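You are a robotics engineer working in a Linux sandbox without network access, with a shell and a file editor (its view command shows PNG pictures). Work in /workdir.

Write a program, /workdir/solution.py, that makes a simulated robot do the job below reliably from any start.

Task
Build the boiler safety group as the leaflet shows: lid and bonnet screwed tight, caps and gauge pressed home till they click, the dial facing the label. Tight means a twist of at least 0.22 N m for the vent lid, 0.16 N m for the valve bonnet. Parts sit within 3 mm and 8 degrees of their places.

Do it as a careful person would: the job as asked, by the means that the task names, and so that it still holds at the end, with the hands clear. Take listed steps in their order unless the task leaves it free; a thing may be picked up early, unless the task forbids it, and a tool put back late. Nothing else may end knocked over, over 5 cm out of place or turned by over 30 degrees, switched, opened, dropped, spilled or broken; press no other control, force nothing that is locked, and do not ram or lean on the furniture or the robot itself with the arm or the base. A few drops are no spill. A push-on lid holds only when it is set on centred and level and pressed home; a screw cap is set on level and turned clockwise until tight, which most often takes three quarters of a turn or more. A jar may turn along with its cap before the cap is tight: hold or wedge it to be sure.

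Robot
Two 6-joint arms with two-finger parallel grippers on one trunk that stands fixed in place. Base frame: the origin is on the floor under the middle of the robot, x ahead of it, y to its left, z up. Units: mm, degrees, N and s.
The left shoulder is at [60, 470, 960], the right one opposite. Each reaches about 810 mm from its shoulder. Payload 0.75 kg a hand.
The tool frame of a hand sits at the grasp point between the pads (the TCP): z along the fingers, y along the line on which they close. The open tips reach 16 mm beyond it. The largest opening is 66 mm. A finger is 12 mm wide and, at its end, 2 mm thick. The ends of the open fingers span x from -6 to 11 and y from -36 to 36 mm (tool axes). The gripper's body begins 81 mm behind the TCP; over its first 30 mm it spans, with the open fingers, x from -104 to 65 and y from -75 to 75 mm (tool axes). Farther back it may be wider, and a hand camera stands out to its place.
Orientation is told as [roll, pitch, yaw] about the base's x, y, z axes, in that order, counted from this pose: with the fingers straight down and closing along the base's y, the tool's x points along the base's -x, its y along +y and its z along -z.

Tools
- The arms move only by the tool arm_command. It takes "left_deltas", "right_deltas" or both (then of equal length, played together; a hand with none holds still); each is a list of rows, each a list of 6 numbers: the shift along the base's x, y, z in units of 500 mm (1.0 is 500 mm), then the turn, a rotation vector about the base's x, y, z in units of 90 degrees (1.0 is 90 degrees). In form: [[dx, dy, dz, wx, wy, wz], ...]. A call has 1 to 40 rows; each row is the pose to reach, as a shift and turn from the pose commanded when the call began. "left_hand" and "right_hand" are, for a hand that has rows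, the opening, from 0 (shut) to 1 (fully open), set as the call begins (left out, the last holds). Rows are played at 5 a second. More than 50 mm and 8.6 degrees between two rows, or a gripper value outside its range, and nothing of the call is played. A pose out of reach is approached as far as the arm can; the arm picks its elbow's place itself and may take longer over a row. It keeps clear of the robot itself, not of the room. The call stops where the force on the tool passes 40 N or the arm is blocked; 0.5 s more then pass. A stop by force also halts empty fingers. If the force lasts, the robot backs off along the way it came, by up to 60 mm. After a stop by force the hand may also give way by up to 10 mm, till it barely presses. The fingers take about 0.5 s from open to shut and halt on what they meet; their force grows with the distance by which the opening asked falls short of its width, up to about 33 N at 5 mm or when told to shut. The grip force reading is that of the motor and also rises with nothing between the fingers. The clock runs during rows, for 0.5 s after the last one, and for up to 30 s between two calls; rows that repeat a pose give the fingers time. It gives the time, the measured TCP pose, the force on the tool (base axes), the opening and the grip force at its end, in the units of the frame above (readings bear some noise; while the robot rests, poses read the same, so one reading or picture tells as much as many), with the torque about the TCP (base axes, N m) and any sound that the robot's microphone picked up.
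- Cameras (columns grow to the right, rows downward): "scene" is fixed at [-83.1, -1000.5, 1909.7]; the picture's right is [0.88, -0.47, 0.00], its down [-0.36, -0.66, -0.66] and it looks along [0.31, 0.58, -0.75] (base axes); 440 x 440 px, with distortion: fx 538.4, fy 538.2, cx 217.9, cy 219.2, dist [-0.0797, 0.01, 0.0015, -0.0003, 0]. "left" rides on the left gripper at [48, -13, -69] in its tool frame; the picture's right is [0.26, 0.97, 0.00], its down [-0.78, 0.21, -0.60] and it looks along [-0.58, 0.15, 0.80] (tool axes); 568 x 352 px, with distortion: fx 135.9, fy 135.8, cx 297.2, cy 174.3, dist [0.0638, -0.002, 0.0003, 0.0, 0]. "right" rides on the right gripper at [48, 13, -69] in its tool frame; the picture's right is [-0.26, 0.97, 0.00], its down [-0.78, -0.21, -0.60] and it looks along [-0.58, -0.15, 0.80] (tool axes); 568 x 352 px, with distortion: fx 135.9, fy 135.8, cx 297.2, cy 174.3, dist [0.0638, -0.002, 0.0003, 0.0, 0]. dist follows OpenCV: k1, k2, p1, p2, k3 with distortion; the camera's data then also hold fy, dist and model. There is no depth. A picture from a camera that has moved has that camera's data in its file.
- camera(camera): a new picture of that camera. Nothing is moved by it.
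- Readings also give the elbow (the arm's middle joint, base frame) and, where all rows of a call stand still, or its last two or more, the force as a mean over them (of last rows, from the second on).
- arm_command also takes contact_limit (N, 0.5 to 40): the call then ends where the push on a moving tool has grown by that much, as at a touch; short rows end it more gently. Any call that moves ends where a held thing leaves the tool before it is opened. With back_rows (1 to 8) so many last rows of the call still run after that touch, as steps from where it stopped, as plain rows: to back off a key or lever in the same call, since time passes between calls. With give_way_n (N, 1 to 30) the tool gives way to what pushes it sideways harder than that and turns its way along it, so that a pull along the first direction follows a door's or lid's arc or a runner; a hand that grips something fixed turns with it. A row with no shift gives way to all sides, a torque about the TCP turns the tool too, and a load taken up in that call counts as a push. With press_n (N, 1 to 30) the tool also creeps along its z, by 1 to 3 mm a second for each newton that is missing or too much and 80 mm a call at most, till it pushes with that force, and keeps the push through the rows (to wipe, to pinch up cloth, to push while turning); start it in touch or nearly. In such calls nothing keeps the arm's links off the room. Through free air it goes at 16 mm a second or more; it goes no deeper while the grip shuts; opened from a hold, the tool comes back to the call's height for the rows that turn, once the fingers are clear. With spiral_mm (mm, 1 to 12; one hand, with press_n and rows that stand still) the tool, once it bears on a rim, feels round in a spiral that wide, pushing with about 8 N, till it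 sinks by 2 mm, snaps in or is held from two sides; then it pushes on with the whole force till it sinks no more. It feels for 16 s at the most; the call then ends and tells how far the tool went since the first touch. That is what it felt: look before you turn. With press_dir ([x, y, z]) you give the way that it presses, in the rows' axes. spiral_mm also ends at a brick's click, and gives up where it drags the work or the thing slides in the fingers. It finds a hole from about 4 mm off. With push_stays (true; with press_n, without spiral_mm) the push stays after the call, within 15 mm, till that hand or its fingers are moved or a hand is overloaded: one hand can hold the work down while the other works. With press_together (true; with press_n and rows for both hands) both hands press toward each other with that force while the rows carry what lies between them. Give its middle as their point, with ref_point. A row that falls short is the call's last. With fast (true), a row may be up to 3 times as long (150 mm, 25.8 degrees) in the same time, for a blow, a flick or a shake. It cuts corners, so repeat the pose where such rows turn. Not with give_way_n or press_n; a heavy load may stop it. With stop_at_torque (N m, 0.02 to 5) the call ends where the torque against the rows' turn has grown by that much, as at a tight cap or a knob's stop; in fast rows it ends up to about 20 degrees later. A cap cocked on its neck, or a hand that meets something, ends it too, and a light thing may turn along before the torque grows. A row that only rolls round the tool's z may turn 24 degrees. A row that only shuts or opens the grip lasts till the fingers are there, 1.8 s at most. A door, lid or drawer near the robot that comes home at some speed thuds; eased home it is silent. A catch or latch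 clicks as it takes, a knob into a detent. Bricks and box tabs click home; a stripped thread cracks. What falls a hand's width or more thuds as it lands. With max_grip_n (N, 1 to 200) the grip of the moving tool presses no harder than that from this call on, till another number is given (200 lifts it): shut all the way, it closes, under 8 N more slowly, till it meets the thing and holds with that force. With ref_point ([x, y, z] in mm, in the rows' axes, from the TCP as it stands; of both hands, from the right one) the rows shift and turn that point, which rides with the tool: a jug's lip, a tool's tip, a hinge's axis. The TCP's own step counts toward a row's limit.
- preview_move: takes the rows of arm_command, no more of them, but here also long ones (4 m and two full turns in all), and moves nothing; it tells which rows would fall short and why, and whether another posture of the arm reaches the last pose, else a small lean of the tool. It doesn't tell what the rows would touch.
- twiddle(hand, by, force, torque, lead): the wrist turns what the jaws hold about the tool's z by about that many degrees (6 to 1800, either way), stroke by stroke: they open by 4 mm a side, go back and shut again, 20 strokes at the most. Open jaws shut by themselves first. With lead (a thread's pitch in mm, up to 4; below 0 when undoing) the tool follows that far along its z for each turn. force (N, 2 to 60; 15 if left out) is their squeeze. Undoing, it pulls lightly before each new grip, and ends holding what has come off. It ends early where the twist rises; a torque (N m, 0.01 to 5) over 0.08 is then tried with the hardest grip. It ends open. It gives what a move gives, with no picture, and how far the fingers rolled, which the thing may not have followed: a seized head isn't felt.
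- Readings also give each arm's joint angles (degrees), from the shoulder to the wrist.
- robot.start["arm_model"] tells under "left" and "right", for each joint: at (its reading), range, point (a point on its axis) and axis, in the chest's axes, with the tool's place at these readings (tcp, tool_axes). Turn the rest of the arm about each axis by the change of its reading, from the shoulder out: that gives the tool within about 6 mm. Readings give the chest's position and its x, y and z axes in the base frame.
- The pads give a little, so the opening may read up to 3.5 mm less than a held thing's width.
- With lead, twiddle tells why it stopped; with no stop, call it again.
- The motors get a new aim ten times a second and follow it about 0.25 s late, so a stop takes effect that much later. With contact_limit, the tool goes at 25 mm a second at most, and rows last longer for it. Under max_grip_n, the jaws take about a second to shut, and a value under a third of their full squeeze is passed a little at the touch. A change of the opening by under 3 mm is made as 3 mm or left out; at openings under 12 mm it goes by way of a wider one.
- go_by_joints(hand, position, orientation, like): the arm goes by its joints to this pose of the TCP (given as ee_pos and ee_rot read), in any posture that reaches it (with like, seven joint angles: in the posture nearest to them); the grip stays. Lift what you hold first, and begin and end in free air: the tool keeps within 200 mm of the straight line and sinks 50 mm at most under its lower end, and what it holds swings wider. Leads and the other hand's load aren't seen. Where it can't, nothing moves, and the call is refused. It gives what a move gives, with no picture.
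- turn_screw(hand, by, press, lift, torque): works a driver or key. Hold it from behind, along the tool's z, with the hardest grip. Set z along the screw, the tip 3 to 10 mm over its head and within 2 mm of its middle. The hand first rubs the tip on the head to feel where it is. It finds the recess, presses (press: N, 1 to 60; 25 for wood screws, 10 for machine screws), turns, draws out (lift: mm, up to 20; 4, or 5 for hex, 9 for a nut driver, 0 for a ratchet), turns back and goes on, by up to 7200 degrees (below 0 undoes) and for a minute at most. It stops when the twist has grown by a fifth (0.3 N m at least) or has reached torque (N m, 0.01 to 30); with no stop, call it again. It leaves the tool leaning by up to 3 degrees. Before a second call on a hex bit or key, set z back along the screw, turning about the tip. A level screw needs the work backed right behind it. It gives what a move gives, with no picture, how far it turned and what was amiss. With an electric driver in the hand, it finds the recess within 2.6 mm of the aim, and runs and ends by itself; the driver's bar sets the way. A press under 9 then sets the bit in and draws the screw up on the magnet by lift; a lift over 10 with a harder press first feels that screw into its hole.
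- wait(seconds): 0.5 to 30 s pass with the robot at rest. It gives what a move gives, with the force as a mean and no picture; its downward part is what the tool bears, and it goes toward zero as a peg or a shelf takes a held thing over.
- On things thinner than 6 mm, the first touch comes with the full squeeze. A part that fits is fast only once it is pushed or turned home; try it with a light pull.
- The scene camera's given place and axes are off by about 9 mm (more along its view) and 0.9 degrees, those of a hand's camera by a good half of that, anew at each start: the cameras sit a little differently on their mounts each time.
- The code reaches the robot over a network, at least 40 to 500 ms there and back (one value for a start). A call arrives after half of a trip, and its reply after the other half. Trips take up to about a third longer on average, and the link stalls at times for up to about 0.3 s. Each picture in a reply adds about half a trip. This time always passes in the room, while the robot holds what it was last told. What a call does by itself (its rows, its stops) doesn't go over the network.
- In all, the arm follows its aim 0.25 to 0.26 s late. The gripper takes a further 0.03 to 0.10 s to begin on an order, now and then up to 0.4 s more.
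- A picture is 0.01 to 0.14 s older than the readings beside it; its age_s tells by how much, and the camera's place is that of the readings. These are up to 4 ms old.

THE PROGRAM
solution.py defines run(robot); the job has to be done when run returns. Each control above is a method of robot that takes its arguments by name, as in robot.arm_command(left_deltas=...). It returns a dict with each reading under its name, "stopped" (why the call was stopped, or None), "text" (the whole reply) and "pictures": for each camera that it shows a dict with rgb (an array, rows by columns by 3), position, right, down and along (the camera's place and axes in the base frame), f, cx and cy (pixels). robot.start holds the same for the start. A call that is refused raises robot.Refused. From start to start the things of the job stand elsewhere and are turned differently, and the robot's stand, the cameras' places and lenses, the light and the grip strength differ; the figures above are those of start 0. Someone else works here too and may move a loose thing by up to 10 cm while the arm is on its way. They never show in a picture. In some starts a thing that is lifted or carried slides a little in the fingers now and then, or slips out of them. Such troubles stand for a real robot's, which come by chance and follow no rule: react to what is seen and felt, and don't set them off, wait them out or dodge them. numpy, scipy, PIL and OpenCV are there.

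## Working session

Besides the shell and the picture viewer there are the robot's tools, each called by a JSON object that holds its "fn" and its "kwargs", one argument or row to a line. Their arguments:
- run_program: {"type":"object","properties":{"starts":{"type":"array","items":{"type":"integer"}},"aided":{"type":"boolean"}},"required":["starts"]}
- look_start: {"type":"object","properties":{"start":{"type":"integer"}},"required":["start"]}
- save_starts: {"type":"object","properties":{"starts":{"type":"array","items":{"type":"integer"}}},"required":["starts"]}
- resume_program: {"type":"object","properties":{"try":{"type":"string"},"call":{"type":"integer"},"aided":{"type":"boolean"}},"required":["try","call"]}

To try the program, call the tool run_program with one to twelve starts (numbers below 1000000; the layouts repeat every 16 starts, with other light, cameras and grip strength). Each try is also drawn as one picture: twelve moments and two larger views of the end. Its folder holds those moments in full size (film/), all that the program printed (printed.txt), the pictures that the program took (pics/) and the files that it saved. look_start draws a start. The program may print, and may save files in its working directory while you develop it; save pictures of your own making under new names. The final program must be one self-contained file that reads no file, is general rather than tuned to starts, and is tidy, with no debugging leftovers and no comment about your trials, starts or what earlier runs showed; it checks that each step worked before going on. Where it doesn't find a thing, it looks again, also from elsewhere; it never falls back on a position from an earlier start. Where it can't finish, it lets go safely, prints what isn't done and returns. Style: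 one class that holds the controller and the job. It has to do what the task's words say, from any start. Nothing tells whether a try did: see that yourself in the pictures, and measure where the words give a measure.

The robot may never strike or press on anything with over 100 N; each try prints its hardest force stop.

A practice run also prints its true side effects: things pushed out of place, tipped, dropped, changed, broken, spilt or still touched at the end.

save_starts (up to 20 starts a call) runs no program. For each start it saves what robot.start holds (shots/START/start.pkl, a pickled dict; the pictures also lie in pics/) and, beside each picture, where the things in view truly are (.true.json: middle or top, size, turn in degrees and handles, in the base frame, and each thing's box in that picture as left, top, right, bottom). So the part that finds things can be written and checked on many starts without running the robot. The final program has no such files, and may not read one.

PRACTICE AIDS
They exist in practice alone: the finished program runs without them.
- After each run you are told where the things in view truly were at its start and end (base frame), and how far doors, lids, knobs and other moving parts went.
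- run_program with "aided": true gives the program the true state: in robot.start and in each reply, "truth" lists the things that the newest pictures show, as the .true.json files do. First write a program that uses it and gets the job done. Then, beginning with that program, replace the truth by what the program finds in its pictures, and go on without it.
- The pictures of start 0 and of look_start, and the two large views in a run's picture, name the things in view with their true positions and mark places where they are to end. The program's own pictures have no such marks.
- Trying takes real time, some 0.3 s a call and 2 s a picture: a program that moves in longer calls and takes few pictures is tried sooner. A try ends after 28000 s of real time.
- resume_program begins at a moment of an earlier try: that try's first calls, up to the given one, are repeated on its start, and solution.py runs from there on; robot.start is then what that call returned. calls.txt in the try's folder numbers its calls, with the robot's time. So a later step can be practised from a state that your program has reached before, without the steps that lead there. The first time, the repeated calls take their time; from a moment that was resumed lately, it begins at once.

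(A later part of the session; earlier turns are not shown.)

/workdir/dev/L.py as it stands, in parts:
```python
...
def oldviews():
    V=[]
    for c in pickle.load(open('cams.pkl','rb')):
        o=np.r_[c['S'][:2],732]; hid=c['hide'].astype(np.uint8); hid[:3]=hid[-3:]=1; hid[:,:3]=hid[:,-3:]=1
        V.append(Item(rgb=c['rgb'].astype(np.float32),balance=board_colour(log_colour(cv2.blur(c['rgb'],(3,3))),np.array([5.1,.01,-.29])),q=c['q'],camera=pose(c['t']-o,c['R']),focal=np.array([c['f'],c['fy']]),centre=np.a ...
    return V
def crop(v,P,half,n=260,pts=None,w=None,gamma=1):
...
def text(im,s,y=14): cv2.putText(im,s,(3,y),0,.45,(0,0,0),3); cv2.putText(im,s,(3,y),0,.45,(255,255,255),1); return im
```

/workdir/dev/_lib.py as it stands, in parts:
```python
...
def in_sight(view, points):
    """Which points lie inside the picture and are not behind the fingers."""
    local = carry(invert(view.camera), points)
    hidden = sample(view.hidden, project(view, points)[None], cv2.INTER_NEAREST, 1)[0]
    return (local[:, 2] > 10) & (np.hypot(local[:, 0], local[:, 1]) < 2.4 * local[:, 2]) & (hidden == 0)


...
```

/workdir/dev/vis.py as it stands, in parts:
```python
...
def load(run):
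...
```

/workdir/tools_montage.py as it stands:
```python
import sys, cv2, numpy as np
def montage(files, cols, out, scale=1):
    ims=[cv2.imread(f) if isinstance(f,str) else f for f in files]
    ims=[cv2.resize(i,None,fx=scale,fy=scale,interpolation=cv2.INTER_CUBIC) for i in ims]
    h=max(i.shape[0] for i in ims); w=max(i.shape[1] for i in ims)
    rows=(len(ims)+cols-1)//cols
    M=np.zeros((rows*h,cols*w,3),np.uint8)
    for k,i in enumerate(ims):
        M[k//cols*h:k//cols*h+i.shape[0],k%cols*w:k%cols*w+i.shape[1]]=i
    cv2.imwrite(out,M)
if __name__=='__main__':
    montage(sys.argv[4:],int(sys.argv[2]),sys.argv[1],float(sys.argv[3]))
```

```bash
cd /workdir; cat src/k_robot.py
```

```text
# ------------------------------------------------------------------------------------------------- the builder

class Trouble(Exception):
    """A step did not work out."""


class SafetyGroupBuilder:
    TRAVEL_HEIGHT = 215.
    MODEL_NOISE = variance(.45, .1)

    def __init__(self, robot):
        self.robot = robot
        self.arms = [Item(side=side, sign=sign, errors=np.zeros(20), offset=np.zeros(6), play=np.zeros(6), load=None,
                          balance=np.array([5.15, .01, -.27]), mount=None) for side, sign in (('left', 1), ('right', -1))]
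        self.layout = self.rough_layout = np.array([480., 0, 732, 0])
        self.read(robot.start)
        for arm in self.arms:
            arm.drawn_mount = invert(self.read_tool(arm)) @ self.read_camera(robot.start['pictures'][arm.side])
        self.prior = np.diag(np.r_[80, 80, 4, 15, ARM_ERROR_SPREAD, ARM_ERROR_SPREAD] ** -2.)
        self.doubt = np.linalg.inv(self.prior)
        self.sightings, self.views, self.rays = [], [], None
        self.parts = {part.name: part for part in make_parts()}

    # ------------------------------------------------------------------------------------------------ readings

    def read(self, reply):
        """Takes in a reply. The joints are fitted to both their own readings and the tool's."""
        self.reply = reply
        for arm in self.arms:
            joints = np.delete(reply[arm.side + '_joint angles'], 2) * [-arm.sign, 1, 1, -arm.sign, 1, -arm.sign]
            axes = Rotation.from_euler('xyz', reply[arm.side + '_ee_rot'], degrees=True).as_matrix() * [-1, 1, -1]
            tools = links(joints + np.vstack([np.zeros(6), .01 * np.eye(6)]))[-1]
            weight = np.repeat([.15, 1], 3)
            slope = gap(tools[1:], tools[0]) / .01 * weight
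            miss = gap(pose(reply[arm.side + '_ee_pos'] - SHOULDERS[arm.side], axes), tools[0]) * weight
            arm.joints = joints + np.linalg.solve(slope @ slope.T + np.eye(6), slope @ miss)
            arm.opening = reply[arm.side + '_gripper_width']
            arm.force = reply[arm.side + '_force'] @ spin(2, self.layout[3])[:3, :3]

    @staticmethod
    def read_tool(arm):
        return pose(SHOULDERS[arm.side]) @ links(arm.joints)[-1]

    @staticmethod
    def read_camera(picture):
        left, _, right = np.linalg.svd(np.c_[picture['right'], picture['down'], picture['along']])
        return pose(picture['position'], left @ right)

    def tool(self, arm, joints=None):
        """The true pose of the tool in the work frame."""
        return nudge(true_tool(arm.side, arm.joints if joints is None else joints, arm.errors, self.layout), arm.offset)

    def joints_at(self, arm, tool):
        shoulder, tip = arm_frames(arm.side, arm.errors, self.layout)
        return joints_for(invert(shoulder) @ nudge(tool, -arm.offset) @ invert(tip), arm.errors[12:14]) - arm.errors[:6]

    def outward(self, arm, place):
        """The azimuth from the shoulder to a place."""
        return heading(place - arm_frames(arm.side, arm.errors, self.layout)[0][:3, 3])

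    # -------------------------------------------------------------------------------------------------- moving

    def send(self, arm, commands, opening=None, **options):
        """Plays joint commands, given without sag, as rows. Returns whether all of them were played."""
        for first in range(0, len(commands), 40):
            chunk = np.vstack([arm.joints + arm.play, commands[first:first + 40]])
            tools = links(chunk - joint_sag(np.vstack([arm.joints, chunk[1:]])))[-1]
            options[arm.side + '_deltas'] = (gap(tools[1:], tools[0]) / ([500] * 3 + [90] * 3)).tolist()
            if opening is not None:
                options[arm.side + '_hand'] = float(np.clip(opening / MAX_OPENING, 0, 1))
            self.read(self.robot.arm_command(**options))
            arm.play = chunk[-1] - arm.joints
            if 'commanded pose is now the measured' in self.reply['text']:
                arm.play = joint_sag(arm.joints)
            if self.reply['stopped']:
                return False
        return True

    def follow(self, arm, path, hold=1, free=True, **options):
        """Follows joint positions, leading each joint by its play. In free air, what is left over is learnt."""
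        band = joint_play(arm.joints)
        lead, place, commands = np.clip(arm.play / band, -1, 1), arm.joints, []
        for joints, band in zip(path, joint_play(path)):
            moves = abs(joints - place) > .02
            lead, place = np.where(moves, np.sign(joints - place), lead), np.where(moves, joints, place)
            commands.append(joints + lead * band)
        done = self.send(arm, np.array(commands + commands[-1:] * hold), **options)
        if done and free:
            arm.play = lead * band
        return done

    def paced(self, arm, path, step, turn_step):
        """Rows along a joint path that start and end gently."""
        tools = links(np.vstack([arm.joints, path]))[-1]
        moves = gap(tools[1:], tools[:-1])
        length = np.r_[0, np.cumsum(np.maximum(np.linalg.norm(moves[:, :3], axis=1) / step,
                                               np.linalg.norm(moves[:, 3:], axis=1) / turn_step) + 1e-9)]
        count = int(np.ceil(length[-1] + 1))
        pace = np.cumsum(np.minimum(np.minimum(np.arange(count) + .8, np.arange(count)[::-1] + .35), 1))
        return np.array([np.interp(pace / pace[-1] * length[-1], length, column)
                         for column in np.vstack([arm.joints, path]).T]).T

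    def line(self, arm, start, goal):
        """Joint positions along a straight line, pulled in where it is out of reach."""
        tools = nudge(start, np.linspace(0, 1, 13)[1:, None] * gap(goal, start))
        return np.clip(self.joints_at(arm, tools), JOINT_LOW - 2, JOINT_HIGH + 1)

    def slide(self, arm, goal, step=25, **options):
        """A straight move; step is the length of a row."""
        path = self.paced(arm, self.line(arm, self.tool(arm), goal), step, min(step / 2, 6))
        return self.follow(arm, path, **options)

    def travel(self, arm, goal, **options):
        """Up, across above everything on the board, and down."""
        start = self.tool(arm)
        moves = gap(goal, start)
        if np.linalg.norm(moves[:2]) < 25 and np.linalg.norm(moves[3:]) < 15:
            path = self.line(arm, start, goal)
        else:
            arm.offset = np.zeros(6)
            start = self.tool(arm)
            above = [rise(max(self.TRAVEL_HEIGHT - tool[2, 3], 0)) @ tool for tool in (start, goal)]
            up, down = self.line(arm, start, above[0]), self.line(arm, goal, above[1])[::-1]
            across = self.tool(arm, np.linspace(up[-1], down[0], 25))
            across[:, 2, 3] = np.maximum(across[:, 2, 3], self.TRAVEL_HEIGHT)
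            across = np.clip(self.joints_at(arm, across), JOINT_LOW - 2, JOINT_HIGH + 1)
            path = np.vstack([up, across, down, self.joints_at(arm, goal)])
        if not self.follow(arm, self.paced(arm, path, 55, 13), hold=2, fast=True, **options):
            raise Trouble(f'the {arm.side} arm was stopped on its way')

    def lever(self, arm, point):
        """The mm that a point of the tool moves per degree of each joint."""
        places = carry(self.tool(arm, arm.joints + np.vstack([np.zeros(6), .01 * np.eye(6)])), point)
        return (places[1:] - places[0]).T / .01

    def line_up(self, arm, point, target, tolerance=.45):
        """Trims the wrist till the shoulder alone would lower a point of the tool onto the target.

        The joints stick and slip, so the fewer of them move, and the shorter their levers, the truer the motion.
        """
        for _ in range(10):
            lever = self.lever(arm, point)[:, [1, 3, 4]]
            change = np.linalg.solve(lever, target - carry(self.tool(arm), point)) * [0, 1, 1]
            change *= np.linalg.norm((lever * change)[:2], axis=0) > tolerance
            if not change.any():
                return
            self.follow(arm, arm.joints + np.outer([.6, 1], [0, 0, 0, *np.clip(change[1:], -4, 4), 0]))

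    def lower(self, arm, point, height, **options):
        """Lowers a point of the tool to a height with the shoulder alone. Returns how far above it it stays."""
        change = (height - carry(self.tool(arm), point)[2]) / self.lever(arm, point)[2, 1]
        count = int(abs(change) / .25) + 1
        self.follow(arm, arm.joints + np.outer(np.arange(1, count + 1) / count, [0, change, 0, 0, 0, 0]), **options)
        return carry(self.tool(arm), point)[2] - height

    def set_fingers(self, arm, opening, rows=2, **options):
        self.send(arm, np.tile(arm.joints + arm.play, (rows, 1)), opening, **options)

    def park_pose(self, arm):
        joints = np.array([-8. * arm.sign, -15, 112, 0, 80, 0])
        return self.tool(arm, joints)

    def park(self, arm):
        if abs(self.joints_at(arm, self.park_pose(arm)) - arm.joints).max() > 5:
            self.travel(arm, self.park_pose(arm))

    # ------------------------------------------------------------------------------------------------- looking

    def snap(self, arm):
        """A picture from a hand's camera, placed as the arm's model says."""
        picture = self.robot.camera(camera=arm.side)['pictures'][arm.side]
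        joints = joints_for(pose(-SHOULDERS[arm.side]) @ self.read_camera(picture) @ invert(arm.drawn_mount))
        arm.play, arm.joints = arm.play + arm.joints - joints, joints
        rgb = picture['rgb'].astype(np.float32)
        view = Item(arm=arm, rgb=rgb, joints=joints, opening=arm.opening, distortion=np.array(picture['dist'], float),
                    focal=np.array([picture['f'], picture['fy']]), centre=np.array([picture['cx'], picture['cy']]),
                    hidden=np.zeros(rgb.shape[:2], np.uint8))
        arm.balance = view.balance = board_colour(log_colour(cv2.blur(rgb, (3, 3))), arm.balance * [0, 1, 1] + 5.15 * X)
        if arm.mount is None:
            arm.mount = camera_mount([view], arm.drawn_mount)
        view.camera = self.tool(arm) @ arm.mount
        height, width = view.hidden.shape
        if not hasattr(arm, 'rays'):
            arm.rays = sight_lines(view, mesh(np.arange(.5, height, 2), np.arange(.5, width, 2))[:, ::-1].copy())
        fingers = behind_fingers(arm.mount[:3, 3], arm.rays @ arm.mount[:3, :3].T, arm.opening)
        view.hidden = cv2.dilate(np.kron(fingers.reshape(height // 2, -1), np.ones((2, 2))).astype(np.uint8),
                                 np.ones((5, 5)))
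        view.hidden[:3] = view.hidden[-3:] = view.hidden[:, :3] = view.hidden[:, -3:] = 1
        return view

    def world(self):
        """Everything whose place is known."""
        for arm in self.arms:
            if arm.load:
                arm.load.pose = self.tool(arm) @ arm.load.grip
        return [BOARD, STAND] + [part for part in self.parts.values() if part.pose is not None]

    def camera_model(self, arm, joints):
        """Camera poses at the joint positions, and their derivatives by the layout and both arms' errors."""
        own = np.r_[:4, np.arange(20) + (4 if arm is self.arms[0] else 24)]
        values = np.r_[self.layout, arm.errors] + np.vstack([np.zeros(24), .01 * np.eye(24)])[:, None]
        cameras = true_tool(arm.side, joints, values[..., 4:], values[..., :4]) @ arm.mount
        slopes = np.zeros((len(joints), 6, 44))
        slopes[..., own] = gap(cameras[1:], cameras[0]).transpose(1, 2, 0) / .01
        return cameras[0], slopes

    def calibrate(self):
        """Fits the stand's place and both arms' errors to all camera poses that were measured so far."""
        for _ in range(4 if len(self.sightings) < 8 else 1):
            values = np.r_[self.layout, self.arms[0].errors, self.arms[1].errors]
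            firmness, pull = self.prior.copy(), self.prior @ (np.r_[self.rough_layout, np.zeros(40)] - values)
            for arm in self.arms:
                own = [sighting for sighting in self.sightings if sighting.side == arm.side]
                if not own:
                    continue
                cameras, slopes = self.camera_model(arm, np.array([sighting.joints for sighting in own]))
                for sighting, camera, slope in zip(own, cameras, slopes):
                    miss = gap(sighting.pose, camera)
                    weight = 1 / (1 + miss @ sighting.information @ miss / 30) if sighting.used else 1
                    firmness += weight * slope.T @ sighting.information @ slope
                    pull += weight * slope.T @ (sighting.pull + sighting.information @ miss)
            self.doubt = np.linalg.inv(firmness)
            self.layout, self.arms[0].errors, self.arms[1].errors = np.split(values + self.doubt @ pull, [4, 24])
        self.sightings[-1].used = True

    def locate(self, view):
        """Finds a view's true camera pose from the board and the stand, and learns from it."""
        arm, world = view.arm, self.world()
        (camera,), (slope,) = self.camera_model(arm, view.joints[None])
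        spread = slope @ self.doubt @ slope.T + self.MODEL_NOISE

        def measure(frame, radius):
            view.camera = frame
            found = []
            for body in (BOARD, STAND):
                edges = contour(view, body, world, 2.5 if radius < 5 else 5)
                found.append((-edge_motion(edges, frame[:3, 3]), *find_edges(view, edges, radius)))
            return map(np.concatenate, zip(*found))
        rough = np.sqrt(np.trace(spread[3:, 3:])) > 1
        fit = align(camera, spread, measure, (30, 22, 16, 12, 8, 6, 4, 3, 2, 2) if rough else (5, 3, 2))
        view.camera, view.support = fit.pose, fit.support
        if fit.support * fit.count > (150 if rough else 40) and fit.support > .35:
            soften = np.linalg.inv(np.eye(6) + fit.information @ self.MODEL_NOISE)
            self.sightings.append(Item(side=arm.side, joints=view.joints, pose=fit.pose, used=False,
                                       information=soften @ fit.information, pull=soften @ fit.pull))
            self.calibrate()
        elif rough:
            return False
        else:
            view.camera = camera
        arm.offset = gap(view.camera @ invert(arm.mount), true_tool(arm.side, view.joints, arm.errors, self.layout))
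        self.views = self.views[-11:] + [view]
        return True

    def look(self, arm):
        view = self.snap(arm)
        if not self.locate(view):
            raise Trouble('the stand is not where it was seen')
        return view

    def lookout(self, arm, place, distance, turned=0):
        """The reachable tool pose from which the camera looks most steeply at a place, clear of the fingers."""
        azimuth, lean, ahead = mesh([-20, 0, 20], range(-20, 61, 5), range(-15, 30, 5)).T
        tools = aim(place, self.outward(arm, place) + turned + azimuth, lean)
        sight = (tools @ spin(1, -ahead))[:, :3, 2]
        tools[:, :3, 3] += place - distance * sight - carry(tools, arm.drawn_mount[:3, 3])
        cost = (abs(lean + ahead) + abs(ahead) * .4 + abs(azimuth) * .2 + 1e3 * (joint_room(self.joints_at(arm, tools)) < 2))
        return tools[cost.argmin()]

    def find_bearings(self):
        """Finds the stand and calibrates both arms and their cameras against it."""
        for arm in self.arms:
            self.park(arm)
        for arm in self.arms:
            views = []
            for shift in ((0, 60), (60, 0), (-60, 120), (0, -60)):
                self.travel(arm, self.lookout(arm, np.array([shift[0], arm.sign * shift[1], 0]), 360), opening=MAX_OPENING)
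                views.append(self.snap(arm))
                if not self.sightings:
                    found, score = find_stand(views[-1])
                    if score < .08:
                        continue
                    place = carry(pose(self.layout[:3]) @ spin(2, self.layout[3]), np.r_[found[:2], 0])
                    self.layout = self.rough_layout = np.r_[place, self.layout[3] + found[2]]
                if self.locate(views[-1]):
                    break
            else:
                raise Trouble('the stand was not found')
            for x, y, distance, turned in ((0, 40, 230, 35), (40, 130, 260, -35), (30, 310, 250, 0)):
                self.travel(arm, self.lookout(arm, np.array([x, arm.sign * y, 0]), distance, arm.sign * turned))
                views.append(self.look(arm))
                arm.mount = camera_mount(views, arm.drawn_mount)
                self.calibrate()
            self.park(arm)
```

```bash
cd /workdir; cat src/m_plan.py dev/rec.py dev/xh.py dev/mk.py dev/L.py dev/m.py
```

```text
    # ------------------------------------------------------------------------------------------------ planning

    def obstacles(self, but):
        """Height maps of everything but a part, widened by three margins."""
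        top = heights([body for body in self.world() + [NEIGHBOURS] if body is not but])
        return [widened(top, margin) for margin in (2, 6, 10)]

    def rate(self, arm, tools, widths, maps):
        """How awkward it is to open the fingers at each tool pose and rise from it; infinite where it can't be."""
        cost = np.full(len(tools), np.inf)
        fit = np.flatnonzero((tools[:, 2, 2] < -np.cos(np.radians(56))) & (abs(tools[:, 2, 1]) < .3))
        for lift in (40, 0):
            joints = self.joints_at(arm, rise(lift) @ tools[fit]) if len(fit) else np.zeros((0, 6))
            fit, joints = fit[joint_room(joints) > 3], joints[joint_room(joints) > 3]
        for share in np.array_split(np.arange(len(fit)), len(fit) // 2000 + 1):
            q, tool, width = joints[share], tools[fit[share]], widths[fit[share]]
            fingers = carry(tool, np.hstack([finger_points(self.opened(width)), finger_points(width, 0)]))
            tight, loose = headroom(maps[0], fingers), headroom(maps[1], fingers)
            hand = headroom(maps[2], carry(tool, hand_points(arm.sign)))
            lean = np.degrees(np.arctan2(-tool[:, 2, 0], -tool[:, 2, 2]))
            cost[fit[share]] = (np.where((tight > .7) & (hand > 4), 0, np.inf) + 4 * (loose < .7)
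                                + np.maximum(4 - tight, 0) + .25 * np.maximum(20 - hand, 0)
                                + .5 * np.maximum(10 - joint_room(q), 0) + .2 * np.maximum(40 - q[:, 4], 0)
                                + .1 * np.maximum(65 - q[:, 2], 0) + ((lean - 12) / 20) ** 2 + 20 * abs(tool[:, 2, 1]))
        return cost

    @staticmethod
    def opened(width):
        return np.minimum(width + 13, MAX_OPENING)

    @staticmethod
    def equivalents(part, frame):
        """The poses that look the same as the given one."""
        if not part.round:
            return frame[None]
        level = heading(frame[2, :2]) if abs(frame[2, 2]) < .99 else 0
        return frame @ spin(2, level + np.arange(0, 360, 10.))

    def options(self, part, poses, maps, allowed=True):
        """For each arm and grip, the cost of the best of the given part poses, and which one that is."""
        grips = part.grips
        tools = (poses[:, None] @ invert(grips.pose)).reshape(-1, 4, 4)
        cost = np.full((2, len(tools)), np.inf)
        for k, arm in enumerate(self.arms):
            wanted = np.tile(np.broadcast_to(allowed, (2, len(grips.cost)))[k], len(poses))
            cost[k, wanted] = self.rate(arm, tools[wanted], np.tile(grips.width, len(poses))[wanted], maps)
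        cost = cost.reshape(2, len(poses), -1)
        return cost.min(1), cost.argmin(1)

    def plan(self, part, goals, stopovers=()):
        """The next move of a part: to one of the goal poses if any grip allows it, else to a stopover on the way."""
        maps, here = self.obstacles(part), self.equivalents(part, part.pose)
        start, first = self.options(part, here, maps)
        start += part.grips.cost
        stops, worth = [goals], [0.]
        rated = [self.options(part, goals, maps)]
        if (start + rated[0][0]).min() > 45:
            stops += [self.equivalents(part, frame) for frame in stopovers]
            rated += [self.options(part, poses, maps) for poses in stops[1:]]
        cost = np.array([cost for cost, _ in rated])
        for _ in range(4):
            onward = (cost + np.reshape(worth, (-1, 1, 1))).min(0) + part.grips.cost
            worth = np.r_[0, 25 + (cost[1:] + onward).min((1, 2))]
        total = start + cost + worth[:, None, None]
        stop, k, g = np.unravel_index(total.argmin(), total.shape)
        if not np.isfinite(total.min()):
            raise Trouble(f'neither hand can take the {part.name} where it has to go')
        return Item(arm=self.arms[k], grip=part.grips.pose[g], width=part.grips.width[g], start=here[first[k, g]],
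                    end=stops[stop][rated[stop][1][k, g]], final=stop == 0, cost=total.min())

import pickle as _pk, os as _os, time as _tm, traceback as _tb
np.set_printoptions(precision=2,suppress=True,linewidth=200)
class Rec:
    def __init__(s,robot):
        s.r=robot; s.start=robot.start; s.Refused=robot.Refused; s.n=0; s.f=open('log.pkl','wb'); s.truth={}; s.keep('start',{},robot.start)
    def keep(s,name,k,r):
        for t in r.get('truth',[]): s.truth[t['name']]=t
        d=dict(r); d['pictures']={h:dict(p,rgb=cv2.imencode('.png',p['rgb'])[1]) for h,p in r.get('pictures',{}).items()}
        _pk.dump((name,k,d),s.f); s.f.flush()
    def __getattr__(s,name):
        def call(**k):
            r=getattr(s.r,name)(**k); s.n+=1; s.keep(name,k,r); return r
        return call
def readlog(path):
    out=[]; f=open(path,'rb')
    while 1:
        try: name,k,d=_pk.load(f)
        except (EOFError,_pk.UnpicklingError): return out
        out.append((name,k,d))
def unpack(d): return dict(d,pictures={h:dict(p,rgb=cv2.imdecode(p['rgb'],1)) for h,p in d['pictures'].items()})
class Replay:
    class Refused(Exception): pass
    def __init__(s,path,n=0):
        s.log=readlog(path); s.start=unpack(s.log[0][2]); s.n=n; s.truth={}
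        for _,_,d in s.log[:n+1]:
            for t in d.get('truth',[]): s.truth[t['name']]=t
    def __getattr__(s,name):
        def call(**k):
            s.n+=1
            if s.n>=len(s.log) or s.log[s.n][0]!=name: raise StopIteration(f'replay ends at {s.n}: wants {name}')
            r=unpack(s.log[s.n][2])
            for t in r.get('truth',[]): s.truth[t['name']]=t
            return r
        return call
def save_state(b,name):
    d=dict(vars(b)); r=d.pop('robot'); d['views']=[Item(**dict({k:x for k,x in vars(v).items() if k!='odds'},rgb=v.rgb.astype(np.uint8))) for v in d['views']]
    _pk.dump((d,r.n,r.truth),open(name+'.pkl','wb')); print('STATE',name,'call',r.n,'t',b.reply['clock'])
def load_state(cls,robot,path):
    d,n,truth=_pk.load(open(path,'rb')); b=cls.__new__(cls); b.__dict__.update(d); b.robot=robot; robot.n=n; robot.truth.update(truth)
    for v in b.views: v.rgb=v.rgb.astype(np.float32)
    return b

def tplace(b,name):
    T=b.robot.truth; S=np.array(T['safety group stand']['centre']); t=T[name]
    return np.array([t['centre'][0]-S[0],t['centre'][1]-S[1],t['foot_top_z'][0]-732])
def fit_part(b,part,views,spread,radii=(5,3,2)):
    world=b.world()
    def measure(frame,radius):
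        part.pose=frame; found=[]
        for v in views:
            e=contour(v,part,world,1.5); found.append((edge_motion(e,frame[:3,3]),*find_edges(v,e,radius)))
        return map(np.concatenate,zip(*found))
    fit=align(part.pose,spread,measure,radii); part.pose=fit.pose; return fit
def snapshot(b,v,part,name,half=45):
    P=carry(part.pose,part.height/2*Z); e=v.camera[:3,3]; z=unit(P-e); x=unit(np.cross(z,Z)); y=np.cross(z,x); D=np.linalg.norm(P-e); n=300
    g=np.linspace(-half,half,n); im=sample(v.rgb.astype(np.uint8),project(v,P+g[None,:,None]*x+g[:,None,None]*y),cv2.INTER_CUBIC,0)[...,::-1].copy()
    w=b.world()
    for body in (part,STAND):
        r=contour(v,body,w,2).point-e; u=np.c_[r@x,r@y]/(r@z)[:,None]*D
        for a in (u+half)/(2*half)*(n-1):
            if abs(a).max()<5000: cv2.circle(im,tuple(np.round(a*8).astype(int)),6,(255,0,255),-1,cv2.LINE_AA,3)
    cv2.putText(im,name,(3,14),0,.45,(255,255,255),1); cv2.imwrite('dbg_%03d.png'%b.robot.n,im)
def reach(b,arm,place,az=0,least=0):
    for lean in range(least,50,3):
        g=aim(place,b.outward(arm,place)+az,lean)
        if joint_room(b.joints_at(arm,np.array([g,rise(30)@g]))).min()>6: break
    return g,lean
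def steer(b,arm,goal,point,tol=.7,tries=8):
    for i in range(tries):
        e=carry(goal,point)-carry(b.tool(arm),point)
        if np.hypot(*e[:2])<tol and abs(e[2])<1.2: break
        b.slide(arm,goal,step=4)
    return i,carry(goal,point)-carry(b.tool(arm),point)
def inhand(b,arm,tag=''):
    v=b.look(arm); part=arm.load; T=b.tool(arm); R=np.kron(np.eye(2),T[:3,:3]); g0=part.grip
    fit=fit_part(b,part,[v],R@variance([2,.3,2],[.5,3,.5])@R.T); part.grip=invert(T)@fit.pose
    print('  inhand',tag,gap(part.grip,g0),'sup %.2f'%fit.support,fit.count,'open',arm.opening); snapshot(b,v,part,tag)
def truth_all(b):
    for n,p in b.parts.items():
        if p.pose is None and n in b.robot.truth: p.pose=pose(tplace(b,n))
def pick(b,name,P,yaws=np.arange(0,360,10.)):
    part=b.parts[name]; m=b.plan(part,pose(P)@spin(2,yaws)); arm=m.arm; part.pose=m.start; g=m.start@invert(m.grip)
    for a in b.arms:
        if a is not arm: b.park(a)
    b.travel(arm,rise(40)@g,opening=b.opened(m.width),max_grip_n=part.squeeze); v=b.look(arm); p0=part.pose
    fit=fit_part(b,part,[v],variance([1,1,.1],.1)); print(name,arm.side,'lean %.0f'%angle_between(g[:3,2],-Z),'fit',gap(part.pose,p0)[:3],'sup %.2f'%fit.support); snapshot(b,v,part,name)
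    g=part.pose@invert(m.grip)
    b.slide(arm,rise(5)@g,step=10); s1=steer(b,arm,rise(5)@g,0*Z,1,3); s2=steer(b,arm,g,0*Z,1.3,3); b.set_fingers(arm,0,rows=6)
    T=b.tool(arm); grip=invert(T)@part.pose; c=invert(m.grip)[:3,3]; grip=nudge(grip,np.r_[0,0,0,swing(grip[:3,1],m.grip[:3,1])]); grip[1,3]=m.grip[1,3]; part.grip=grip; arm.load=part
    print('  steer',s1[0],s2,'shut',arm.opening,b.reply[arm.side+'_finger_force'],arm.force)
    b.slide(arm,rise(30)@T,step=10); return arm,m
def over(b,arm,m,z,tag='over'):
    g=pose([*m.end[:2,3],z],m.end[:3,:3])@invert(arm.load.grip)
    b.travel(arm,rise(20)@g); b.slide(arm,g,step=8); inhand(b,arm,tag)
def goal_for(b,arm,place):
    p=b.tool(arm)@arm.load.grip
    return pose(place,turn(swing(p[:3,2],Z))@p[:3,:3])@invert(arm.load.grip)
def where(b,arm): return (b.tool(arm)@arm.load.grip)[:3,3]
def release(b,arm,width):
    part=arm.load; part.pose=b.tool(arm)@part.grip; b.set_fingers(arm,min(width+14,66),rows=3); arm.load=None; b.slide(arm,rise(45)@b.tool(arm),step=12)
    v=b.look(arm); t=b.robot.truth[part.name]; part.pose=pose(tplace(b,part.name)); print('  left at',tplace(b,part.name),t['tilt'],t['foot_top_z']); snapshot(b,v,part,'left')
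def tr(b,name):
    t=b.robot.truth[name]; s=b.robot.truth['safety group stand']; return f"{np.array(t['centre'])-[*s['centre'][:2],732]} yaw {t['yaw']} tilt {t['tilt']} {t['foot_top_z'][0]-732} stand {s['centre'][:2]} {s['yaw']}"
def arcs(b,part,P,width,hold):
    maps=b.obstacles(part); best=None
    for arm in b.arms:
        az=b.outward(arm,P)+np.arange(-150,151,5.)
        for lean in range(0,50,5):
            tools=aim(P+hold*Z,az,lean)@pose((-2.4,0,-6)); c=b.rate(arm,tools,np.full(len(az),width),maps)
            ok=np.r_[False,c<14,False]; e=np.flatnonzero(ok[1:]!=ok[:-1]).reshape(-1,2)
            for i,j in e:
                score=min((j-1-i)*5,140)-lean*.8
                if best is None or score>best[0]: best=(score,arm,lean,az[i],az[j-1])
    return best[1:]
def twist(b,arm,P,angle,down=0,**k):
    T=b.tool(arm); n=int(abs(angle)/3)+2; f=np.linspace(0,1,n+1)[1:]
    tools=pose(P-np.outer(np.minimum(f*4,1),down*Z))@spin(2,angle*f)@pose(-P)@T
    path=b.paced(arm,b.joints_at(arm,tools),20,6); ok=b.follow(arm,path,**k); g=gap(b.tool(arm),T)
    return ok,g[5],(b.tool(arm)@invert(T)@pose(P))[:3,3]-P
def extra(b): return [l for l in b.reply['text'].split('\n') if not l.startswith(('left','right','chest','clock'))]
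def stroke(b,arm,P,h,lean,a0,a1,dz,**k):
    G=aim(P+(h+dz)*Z,np.linspace(a0,a1,int(abs(a1-a0)/3)+2)[1:],lean)@pose((-2.4,0,-6)); T=b.tool(arm)
    ok=b.follow(arm,b.paced(arm,b.joints_at(arm,G),20,k.pop('rate',6)),**k); return ok,round(gap(b.tool(arm),T)[5],1)
def truth_stand(b):
    s=b.robot.truth['safety group stand']; k=b.robot.truth['safety group kit board']['centre']
    return pose([s['centre'][0]-k[0]+30,s['centre'][1]-k[1],0])@spin(2,s['yaw']+90)
def press(b,arm,force,rows=10,**k):
    b.read(b.robot.arm_command(**{arm.side+'_deltas':[[0]*6]*rows},press_n=force,press_dir=[0,0,-1],**k))
def down(b,arm,P,zs,name):
    for z in zs:
        b.slide(arm,goal_for(b,arm,P+z*Z),step=3,free=False); print(" ",z,(where(b,arm)-P).round(1),arm.force.round(),tr(b,name).split("stand")[0],*extra(b))
        if where(b,arm)[2]>P[2]+z+3.5: break
import glob,sys
def source(files=None): return ''.join(open(f).read() for f in sorted(glob.glob('/workdir/src/[a-y]_*.py')))
if __name__=='__main__':
    s=source()
    for f in sys.argv[1:] or ['/workdir/src/z_run.py']: s+=open(f).read()
    open('/workdir/solution.py','w').write(s)
import mk,pickle,glob,json,sys,time,os
open('/workdir/dev/_lib.py','w').write(mk.source())
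from _lib import *
import _lib
sys.path.append('/workdir')
from tools_montage import montage
np.set_printoptions(precision=2,suppress=True,linewidth=200)
def oldviews():
    V=[]
    for c in pickle.load(open('cams.pkl','rb')):
        o=np.r_[c['S'][:2],732]; hid=c['hide'].astype(np.uint8); hid[:3]=hid[-3:]=1; hid[:,:3]=hid[:,-3:]=1
        V.append(Item(rgb=c['rgb'].astype(np.float32),balance=board_colour(log_colour(cv2.blur(c['rgb'],(3,3))),np.array([5.1,.01,-.29])),q=c['q'],camera=pose(c['t']-o,c['R']),focal=np.array([c['f'],c['fy']]),centre=np.array([c['cx'],c['cy']]),distortion=np.array(c['dist'],float),hidden=hid,side=c['h'],run=c['run'],truth=c['truth'],origin=o,w=c['w'],mount=pose(c['tm'],c['Rm']),read=pose(c['tp'],c['tR'])))
    return V
def crop(v,P,half,n=260,pts=None,w=None,gamma=1):
    P=np.array(P,float); e=v.camera[:3,3]; z=unit(P-e); x=unit(np.cross(z,Z)); y=np.cross(z,x); D=np.linalg.norm(P-e)
    g=np.linspace(-half,half,n); im=sample(np.ascontiguousarray(v.rgb).astype(np.uint8),project(v,P+g[None,:,None]*x+g[:,None,None]*y),cv2.INTER_CUBIC,0)[...,::-1].copy()
    if gamma!=1: im=(255*(im/255.)**gamma).astype(np.uint8)
    if pts is not None:
        r=pts-e; u=np.c_[r@x,r@y]/(r@z)[:,None]*D
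        for i,a in enumerate((u+half)/(2*half)*(n-1)):
            if abs(a).max()<5000: cv2.circle(im,tuple(np.round(a*8).astype(int)),8,(255,0,255) if w is None or w[i]>.3 else (255,255,0),-1,cv2.LINE_AA,3)
    return im
def full(v,pts=None,scale=2,w=None):
    im=cv2.resize(v.rgb[...,::-1].astype(np.uint8),None,fx=scale,fy=scale,interpolation=cv2.INTER_CUBIC)
    if pts is not None and len(pts):
        for i,u in enumerate(project(v,pts)):
            if abs(u).max()<3000: cv2.circle(im,tuple(np.round(((u+.5)*scale-.5)*8).astype(int)),7,(255,0,255) if w is None or w[i]>.3 else (255,255,0),-1,cv2.LINE_AA,3)
    return cv2.rotate(im,cv2.ROTATE_180)
def text(im,s,y=14): cv2.putText(im,s,(3,y),0,.45,(0,0,0),3); cv2.putText(im,s,(3,y),0,.45,(255,255,255),1); return im
import sys,glob,cv2,numpy as np
fs=sorted(glob.glob(f'/workdir/runs/{sys.argv[1]}/dbg_*.png'))[int(sys.argv[2]) if len(sys.argv)>2 else 0:][:20]; ims=[cv2.imread(f) for f in fs]; n=5
ims+=[ims[0]*0]*(-len(ims)%n); cv2.imwrite('/workdir/v/a.png',np.vstack([np.hstack(ims[i:i+n]) for i in range(0,len(ims),n)]))
```

```bash
cd /workdir; cat dev/x3.py dev/x2.py; ls runs; ls shots | head -30; cat shots/3/*.true.json 2>/dev/null | head -c 2500; ls shots/3 shots/3/pics
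```

```text
def run(robot):
    r=Rec(robot); b=load_state(SafetyGroupBuilder,r,'/workdir/runs/018_start11/s6.pkl'); b.read(robot.start); STAND.pose=truth_stand(b)
    name='valve spindle'; P=carry(STAND.pose,VALVE+90*Z); A,m=pick(b,name,P-30*Z); over(b,A,m,95); pt=A.load.grip[:3,3]
    print(steer(b,A,goal_for(b,A,P+3*Z),pt,tries=4)); down(b,A,P,(-2,-6,-12,-18,-24,-28,-32,-36,-40),name); inhand(b,A,'pushed'); release(b,A,6); save_state(b,'s7')
    name='spring'; P=carry(STAND.pose,VALVE)+Z*(tplace(b,'valve spindle')[2]+60); A,m=pick(b,name,P-30*Z); over(b,A,m,P[2]+5); pt=A.load.grip[:3,3]
    print(steer(b,A,goal_for(b,A,P+3*Z),pt,tries=4)); down(b,A,P,(-2,-6,-12,-20,-28,-36),name); inhand(b,A,'pushed'); release(b,A,15); save_state(b,'s8')
    name='spring collar'; A,m=pick(b,name,P-8*Z); over(b,A,m,P[2]+5); pt=A.load.grip[:3,3]
    print(steer(b,A,goal_for(b,A,P+3*Z),pt,tries=4)); down(b,A,P,(-2,-5,-8,-12,-16,-20),name); inhand(b,A,'pushed'); release(b,A,19); save_state(b,'s9')
    for n in ('valve spindle','spring'): print(n,tr(b,n))

def run(robot):
    r=Rec(robot); b=SafetyGroupBuilder(r); out=[]
    for arm in b.arms:
        goal=aim(np.array([0,arm.sign*75,330.]),b.outward(arm,arm.sign*75*Y),35); b.travel(arm,goal)
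        qc=arm.joints+arm.play; q0=qc.copy()
        def go(rows,tag):
            nonlocal qc
            T=links(np.vstack([qc,rows]))[-1]; b.read(r.arm_command(**{arm.side+'_deltas':(gap(T[1:],T[0])/([500]*3+[90]*3)).tolist()})); qc=rows[-1]
            out.append((arm.side,tag,qc-q0,arm.joints-q0,arm.force))
        for d,n in ((1,16),(-1,24),(1,20)):
            for i in range(n): go(np.array([qc+d*.12]),0)
        for n in (10,5,2,1):
            for d in (-1,1,-1,1):
                go(np.vstack([np.linspace(qc,qc+d*2,n+1)[1:]]),n); go(np.array([qc]),-n)
        b.park(arm)
    _pk.dump(out,open('out.pkl','wb'))
002_start1
003_start3
005_start3
006_start10
006_start12
006_start14
006_start15
006_start2
006_start8
007_start3
008_start11
008_start12
008_start3
009_start11
009_start3
010_start11
011_start11
012_start11
013_start11
014_start11
015_start11
016_start11
017_start11
018_start11
019_start11
0
1
10
1008
11
12
13
14
15
16
17
2
3
31
4
47
5
5010
6
7
8
9
shots/3:
pics
start.pkl

shots/3/pics:
000_left.json
000_left.png
000_left.true.json
000_right.json
000_right.png
000_right.true.json
000_scene.json
000_scene.png
000_scene.true.json
```

View /workdir/start0/pics/000_scene.png

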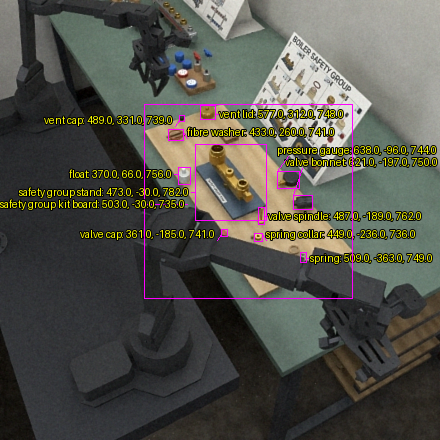

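```bash
cd /workdir; ls v | head -80; ls runs/019_start11 runs/019_start11/pics | head -60; cat runs/019_start11/printed.txt | head -80
```

```text
a.png
b.png
scenes.png
runs/019_start11:
calls.txt
dbg_258.png
dbg_265.png
dbg_276.png
dbg_279.png
dbg_281.png
dbg_293.png
dbg_300.png
dbg_303.png
dbg_305.png
dbg_315.png
dbg_324.png
dbg_327.png
film
film.png
log.pkl
pics
printed.txt
s7.pkl
s8.pkl
s9.pkl
solution.py

runs/019_start11/pics:
308_left.json
308_left.png
311_right.json
311_right.png
318_right.json
318_right.png
330_right.json
330_right.png
333_right.json
333_right.png
335_right.json
335_right.png
348_right.json
348_right.png
355_right.json
355_right.png
358_right.json
358_right.png
360_right.json
360_right.png
371_right.json
371_right.png
380_right.json
380_right.png
384_right.json
384_right.png
valve spindle right lean 30 fit [-0.51 -0.01 -0.02] sup 0.82
  steer 0 (1, array([0.1 , 0.66, 0.29])) shut 4.8 16.6 [-1.1  0.4  1.4]
  inhand over [ 0.51 -0.35 -0.72 -0.08  3.71  0.05] sup 0.84 67 open 5.0
(3, array([ 1.72, -1.96, -0.06]))
  -2 [0.6 0.3 0.2] [-3. -2.  5.] [  0. -76. 117.] yaw 47.0 tilt 4 86.0 
  -6 [ 1.1  0.4 -4.6] [2. 2. 2.] [  0. -76. 112.] yaw 47.0 tilt 2 82.0 
  -12 [  0.5  -0.3 -12.6] [1. 1. 2.] [  0. -76. 105.] yaw 47.0 tilt 3 74.0 
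  -18 [  0.2   0.4 -19. ] [1. 0. 1.] [  0. -76.  98.] yaw 47.0 tilt 3 67.0 
  -24 [  0.9   0.5 -20.9] [-1. -1.  6.] [  0. -76.  96.] yaw 47.0 tilt 3 66.0 
  -28 [  3.    2.  -21.3] [0. 0. 8.] [  2. -75.  96.] yaw 47.0 tilt 0 66.0 
  inhand pushed [-0.05 -0.04  0.04 -0.05  0.14  0.03] sup 0.96 11 open 5.0
  left at [  2. -75.  66.] 0 [798.0, 858.0]
STATE s7 call 279 t 528.2
spring right lean 35 fit [0.69 0.37 0.01] sup 0.67
  steer 2 (2, array([ 2.06, -1.11,  1.41])) shut 13.6 13.1 [-0.  -0.6  3.8]
  inhand over [ 2.09 -0.36 -0.43 -0.1  -0.21  0.07] sup 0.53 60 open 12.3
(3, array([-1.6 , -2.15, -0.99]))
  -2 [ 0.5 -1.4  1.3] [ 5.  5. -1.] [ -1. -76. 145.] yaw 0.0 tilt 2 127.0 
  -6 [ 1.8 -1.4 -0.2] [0. 0. 4.] [  0. -76. 143.] yaw 0.0 tilt 2 126.0 
  inhand pushed [-0.11 -0.26  0.38 -0.06  0.26  0.04] sup 0.49 63 open 12.3
  left at [-112.  -91.   -2.] 91 [730.0, 749.0]
STATE s8 call 303 t 567.0
spring collar right lean 30 fit [-1.2  -0.1  -0.01] sup 0.86
  steer 2 (1, array([-0.43, -0.56, -0.86])) shut 18.1 12.7 [-0.2  0.1  2.7]
  inhand over [-0.41 -0.11  0.19 -0.03  0.39  0.02] sup 0.82 40 open 18.1
(2, array([0.  , 0.51, 0.55]))
  -2 [-0.5 -1.7 -4.3] [-4. -4.  1.] [  0. -78. 125.] yaw 109.0 tilt 0 120.0 
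  -5 [ 1.2  0.2 -3.7] [ 7.  6. -1.] [  2. -76. 126.] yaw 109.0 tilt 1 121.0 
  -8 [ 0.5 -0.  -7.6] [1. 1. 1.] [  1. -76. 122.] yaw 109.0 tilt 1 117.0 
  -12 [  0.5  -0.5 -11.1] [-0. -0.  0.] [  1. -76. 118.] yaw 108.0 tilt 1 114.0 
  -16 [  0.5   0.2 -14. ] [-0. -2.  1.] [  1. -76. 115.] yaw 108.0 tilt 1 111.0 
  -20 [  0.5   0.4 -17.8] [ 1. -1.  1.] [  1. -76. 112.] yaw 108.0 tilt 1 107.0 
  inhand pushed [-0.27 -0.1   0.53 -0.01  0.06  0.01] sup 0.75 28 open 18.1
  left at [  2. -75.  72.] 0 [804.0, 813.0]
STATE s9 call 327 t 604.6
valve spindle [  2. -75.  96.] yaw 46.0 tilt 0 66.0 stand [570.0, 23.0] -89.0
spring [-112.  -91.    7.] yaw -82.0 tilt 91 -2.0 stand [570.0, 23.0] -89.0
```

```bash
cd /workdir/dev; cat > t.py <<'E'
import json,glob
for s in range(16):
    T={}
    for f in glob.glob(f'/workdir/shots/{s}/pics/*.true.json'):
        d=json.load(open(f)); d=d if isinstance(d,list) else d.get('things',d)
        for t in d: T[t['name']]=t
    S=T['safety group stand']['centre']
    print(s,'stand',S[:2],T['safety group stand']['yaw'],' | '.join(f"{n.split()[-1] if 'cap' not in n else n[1]+'cap'} {t['centre'][0]-S[0]:.0f},{t['centre'][1]-S[1]:.0f},{t['foot_top_z'][0]-732:.0f}"+(f" y{t['yaw']:.0f} t{t['tilt']:.0f}" if t['tilt']>3 or 'gauge' in n else '') for n,t in sorted(T.items()) if 'safety' not in n and 'washer' not in n))
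E
python t.py
```

```text
0 stand [473.0, -30.0] -90.0 float -103,96,0 | gauge 165,-66,0 y93 t90 | spring 36,-333,0 | collar -24,-206,0 | bonnet 148,-167,-2 y157 t93 | acap -112,-155,0 | spindle 14,-159,0 | ecap 16,361,0 | lid 104,342,0
1 stand [523.0, -30.0] -90.0 float -137,167,-12 | gauge 152,177,0 y121 t90 | spring 71,-235,0 | collar -115,-76,0 | bonnet 138,-102,-2 y-75 t93 | acap -57,-242,0 | spindle -138,-122,-12 | ecap 60,381,-12 | lid 154,277,0
2 stand [473.0, 120.0] -90.0 float 32,214,0 | gauge 148,331,0 y-178 t90 | spring -30,-262,0 | collar -96,-323,0 | bonnet 117,-163,-2 y-126 t93 | acap -119,-262,0 | spindle -46,-318,0 | ecap 77,134,0 | lid 106,255,0
3 stand [423.0, 70.0] -90.0 float 75,396,-12 | leaflet 307,62,-12 | gauge 142,341,0 y113 t90 | spring -75,-83,0 | collar -110,-185,0 | bonnet 135,-16,-2 y93 t93 | acap 21,-243,0 | spindle -79,-246,0 | ecap 71,198,0 | lid 155,88,0
4 stand [473.0, 20.0] -90.0 float -119,7,0 | gauge 104,54,0 y-114 t90 | spring -97,102,0 | collar -144,-129,-12 | bonnet 163,-123,-2 y-169 t93 | acap -64,-347,0 | spindle 33,-171,0 | ecap -21,360,0 | lid 96,331,0
5 stand [473.0, 20.0] -90.0 float 36,267,0 | leaflet 333,41,-12 | gauge 159,32,0 y83 t90 | spring -91,-147,0 | collar -85,-299,0 | bonnet 88,-501,-21 y-117 t93 | acap -92,-231,0 | spindle 73,-146,0 | ecap -132,-11,-12 | lid 139,141,0
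6 stand [523.0, -80.0] -90.0 float -147,107,-12 | gauge 155,270,0 y-154 t90 | spring -100,-166,0 | collar -117,-70,0 | bonnet 164,-25,-2 y-9 t93 | acap -63,-270,0 | spindle -7,-271,0 | ecap -80,197,0 | lid 112,349,0
7 stand [523.0, -30.0] -90.0 float 79,267,0 | gauge 108,-52,0 y-95 t90 | spring -109,117,0 | collar -58,-189,0 | bonnet 146,-138,-2 y-85 t93 | acap -103,-79,0 | spindle 33,-222,0 | ecap 44,367,0 | lid 114,88,0
8 stand [473.0, 120.0] -90.0 float -3,415,-19 y2 t90 | gauge 111,165,0 y165 t0 | spring -14,-220,0 | collar 52,-145,0 | bonnet 214,-331,-19 y15 t93 | acap -95,-343,0 | spindle -131,-126,-12 | ecap -107,179,0 | lid 100,331,0
9 stand [423.0, 70.0] -90.0 float 60,153,0 | gauge 200,239,-13 y-2 t90 | spring -80,-324,0 | collar -63,-231,0 | bonnet 112,-195,-7 y-172 t93 | acap 7,-336,0 | spindle -3,-186,0 | ecap -90,111,0 | lid 125,361,0
10 stand [523.0, 120.0] -90.0 thermometer 125,504,-6 | float 25,282,0 | gauge 167,60,0 y68 t90 | spring 16,-259,0 | collar 20,-395,-12 | bonnet 169,-18,-2 y179 t90 | acap 4,-169,0 | spindle -86,6,0 | ecap -119,278,0 | lid 141,125,0
11 stand [573.0, 20.0] -90.0 float -100,239,0 | gauge 146,190,0 y59 t0 | spring 71,-361,0 | collar -85,-99,0 | bonnet 132,-224,-2 y-11 t93 | acap -139,-173,-12 | spindle -115,-301,0 | ecap 46,283,0 | lid 118,324,0
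12 stand [573.0, 20.0] -90.0 float -150,154,-12 | gauge 114,136,0 y26 t90 | spring 23,-380,-12 | collar -134,18,-12 | bonnet 161,-251,-2 y48 t93 | acap -36,-322,0 | spindle -108,-65,0 | ecap -111,242,0 | lid 99,268,0
13 stand [523.0, 70.0] -90.0 float -162,51,-15 y-89 t90 | gauge 87,-54,0 y93 t95 | spring -81,-359,0 | collar -113,-61,0 | bonnet 148,-268,-2 y110 t93 | acap -104,-191,0 | spindle -95,-290,0 | ecap -25,155,0 | lid 147,44,0
14 stand [473.0, 70.0] -90.0 float 40,422,-15 y-3 t90 | gauge 100,152,0 y85 t90 | spring -84,-179,0 | collar -42,-313,0 | bonnet 139,-81,-2 y83 t93 | acap -131,-295,-14 y18 t33 | spindle -115,23,0 | ecap -94,414,-14 y171 t90 | lid 128,331,0
15 stand [523.0, -30.0] -90.0 float -107,203,0 | gauge 146,162,0 y-28 t90 | spring 46,-351,0 | collar -1,-178,0 | bonnet 131,-160,-2 y152 t93 | acap 8,-249,0 | spindle -177,-67,-29 y-37 t106 | ecap 12,275,0 | lid 130,261,0
```

```bash
cd /workdir/dev; cat > t.py <<'E'
from L import *
V=oldviews()
print(len(V), sorted(set(v.run for v in V)))
ims=[]
for name,half in (('valve bonnet',45),('pressure gauge',55),('spring',30),('valve spindle',45),('valve cap',25)):
    c=[]
    for v in V:
        for t in v.truth:
            if t['name']==name:
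                P=np.array(t['centre'])-v.origin
                if in_sight(v,P[None])[0]: c.append((np.linalg.norm(P-v.camera[:3,3]),v,P))
    c.sort(key=lambda a:a[0])
    ims.append(np.hstack([text(crop(v,P,half,240,gamma=.7),'%d %s'%(d,v.run)) for d,v,P in c[:12:2]]))
cv2.imwrite('/workdir/v/a.png',np.vstack(ims))
E
python t.py
```

```text
162 ['../runs/005_start3', '../runs/006_start10', '../runs/006_start12', '../runs/006_start14', '../runs/006_start15', '../runs/006_start2', '../runs/006_start8']Traceback (most recent call last):
  File "/workdir/dev/t.py", line 9, in <module>
    if t['name']==name:
       ~^^^^^^^^
TypeError: string indices must be integers, not 'str'
```

View /workdir/v/a.png

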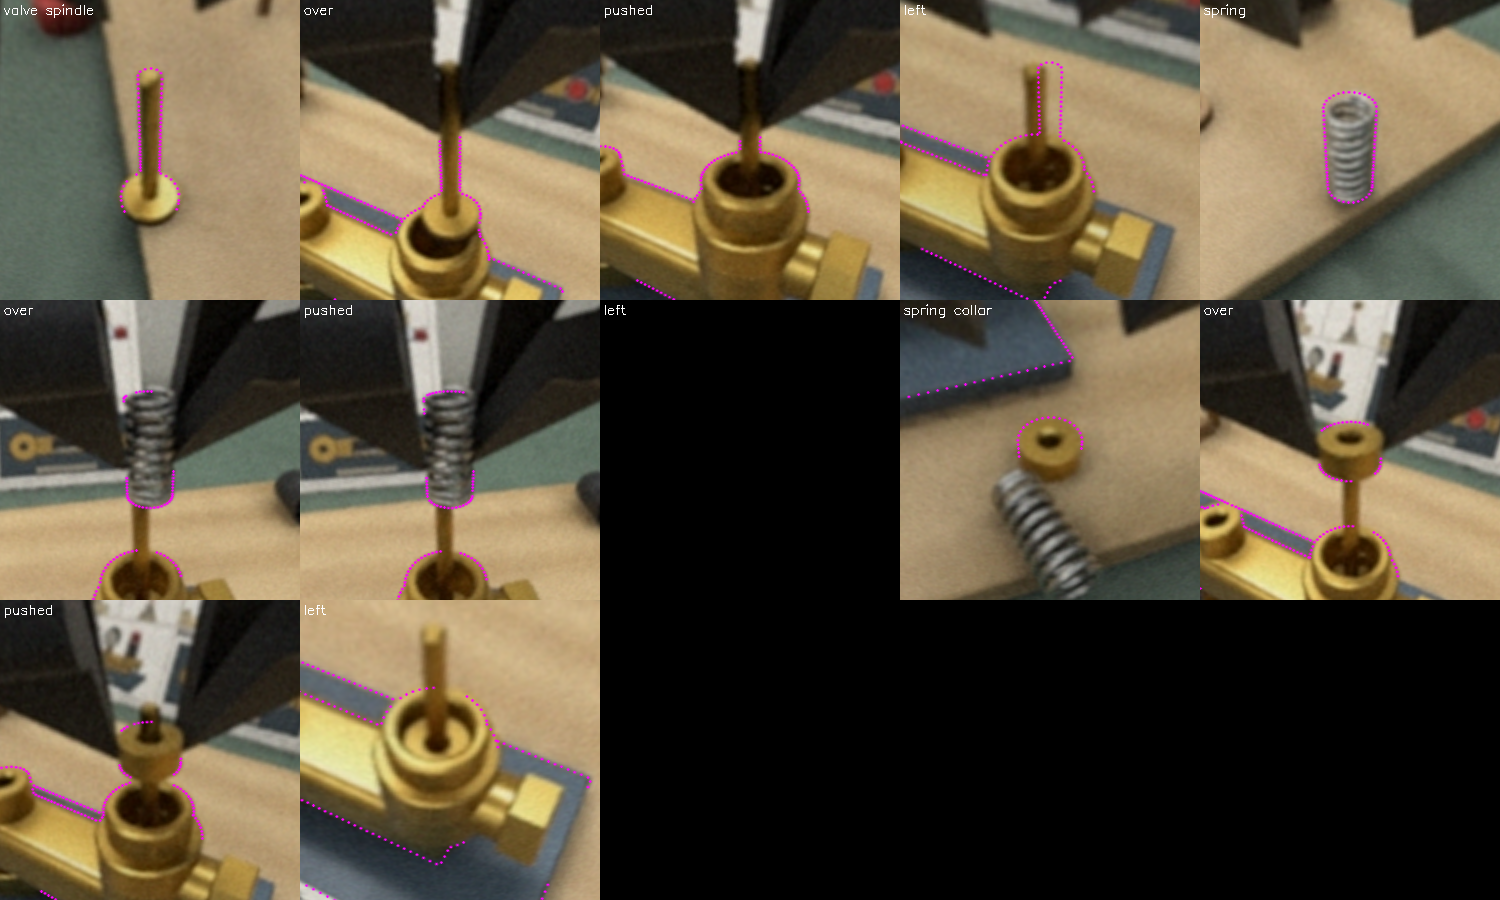

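```bash
cd /workdir/dev; sed -i 's/for t in v.truth:/for t in v.truth.values():/' t.py; python t.py
```

```text
162 ['../runs/005_start3', '../runs/006_start10', '../runs/006_start12', '../runs/006_start14', '../runs/006_start15', '../runs/006_start2', '../runs/006_start8']
```

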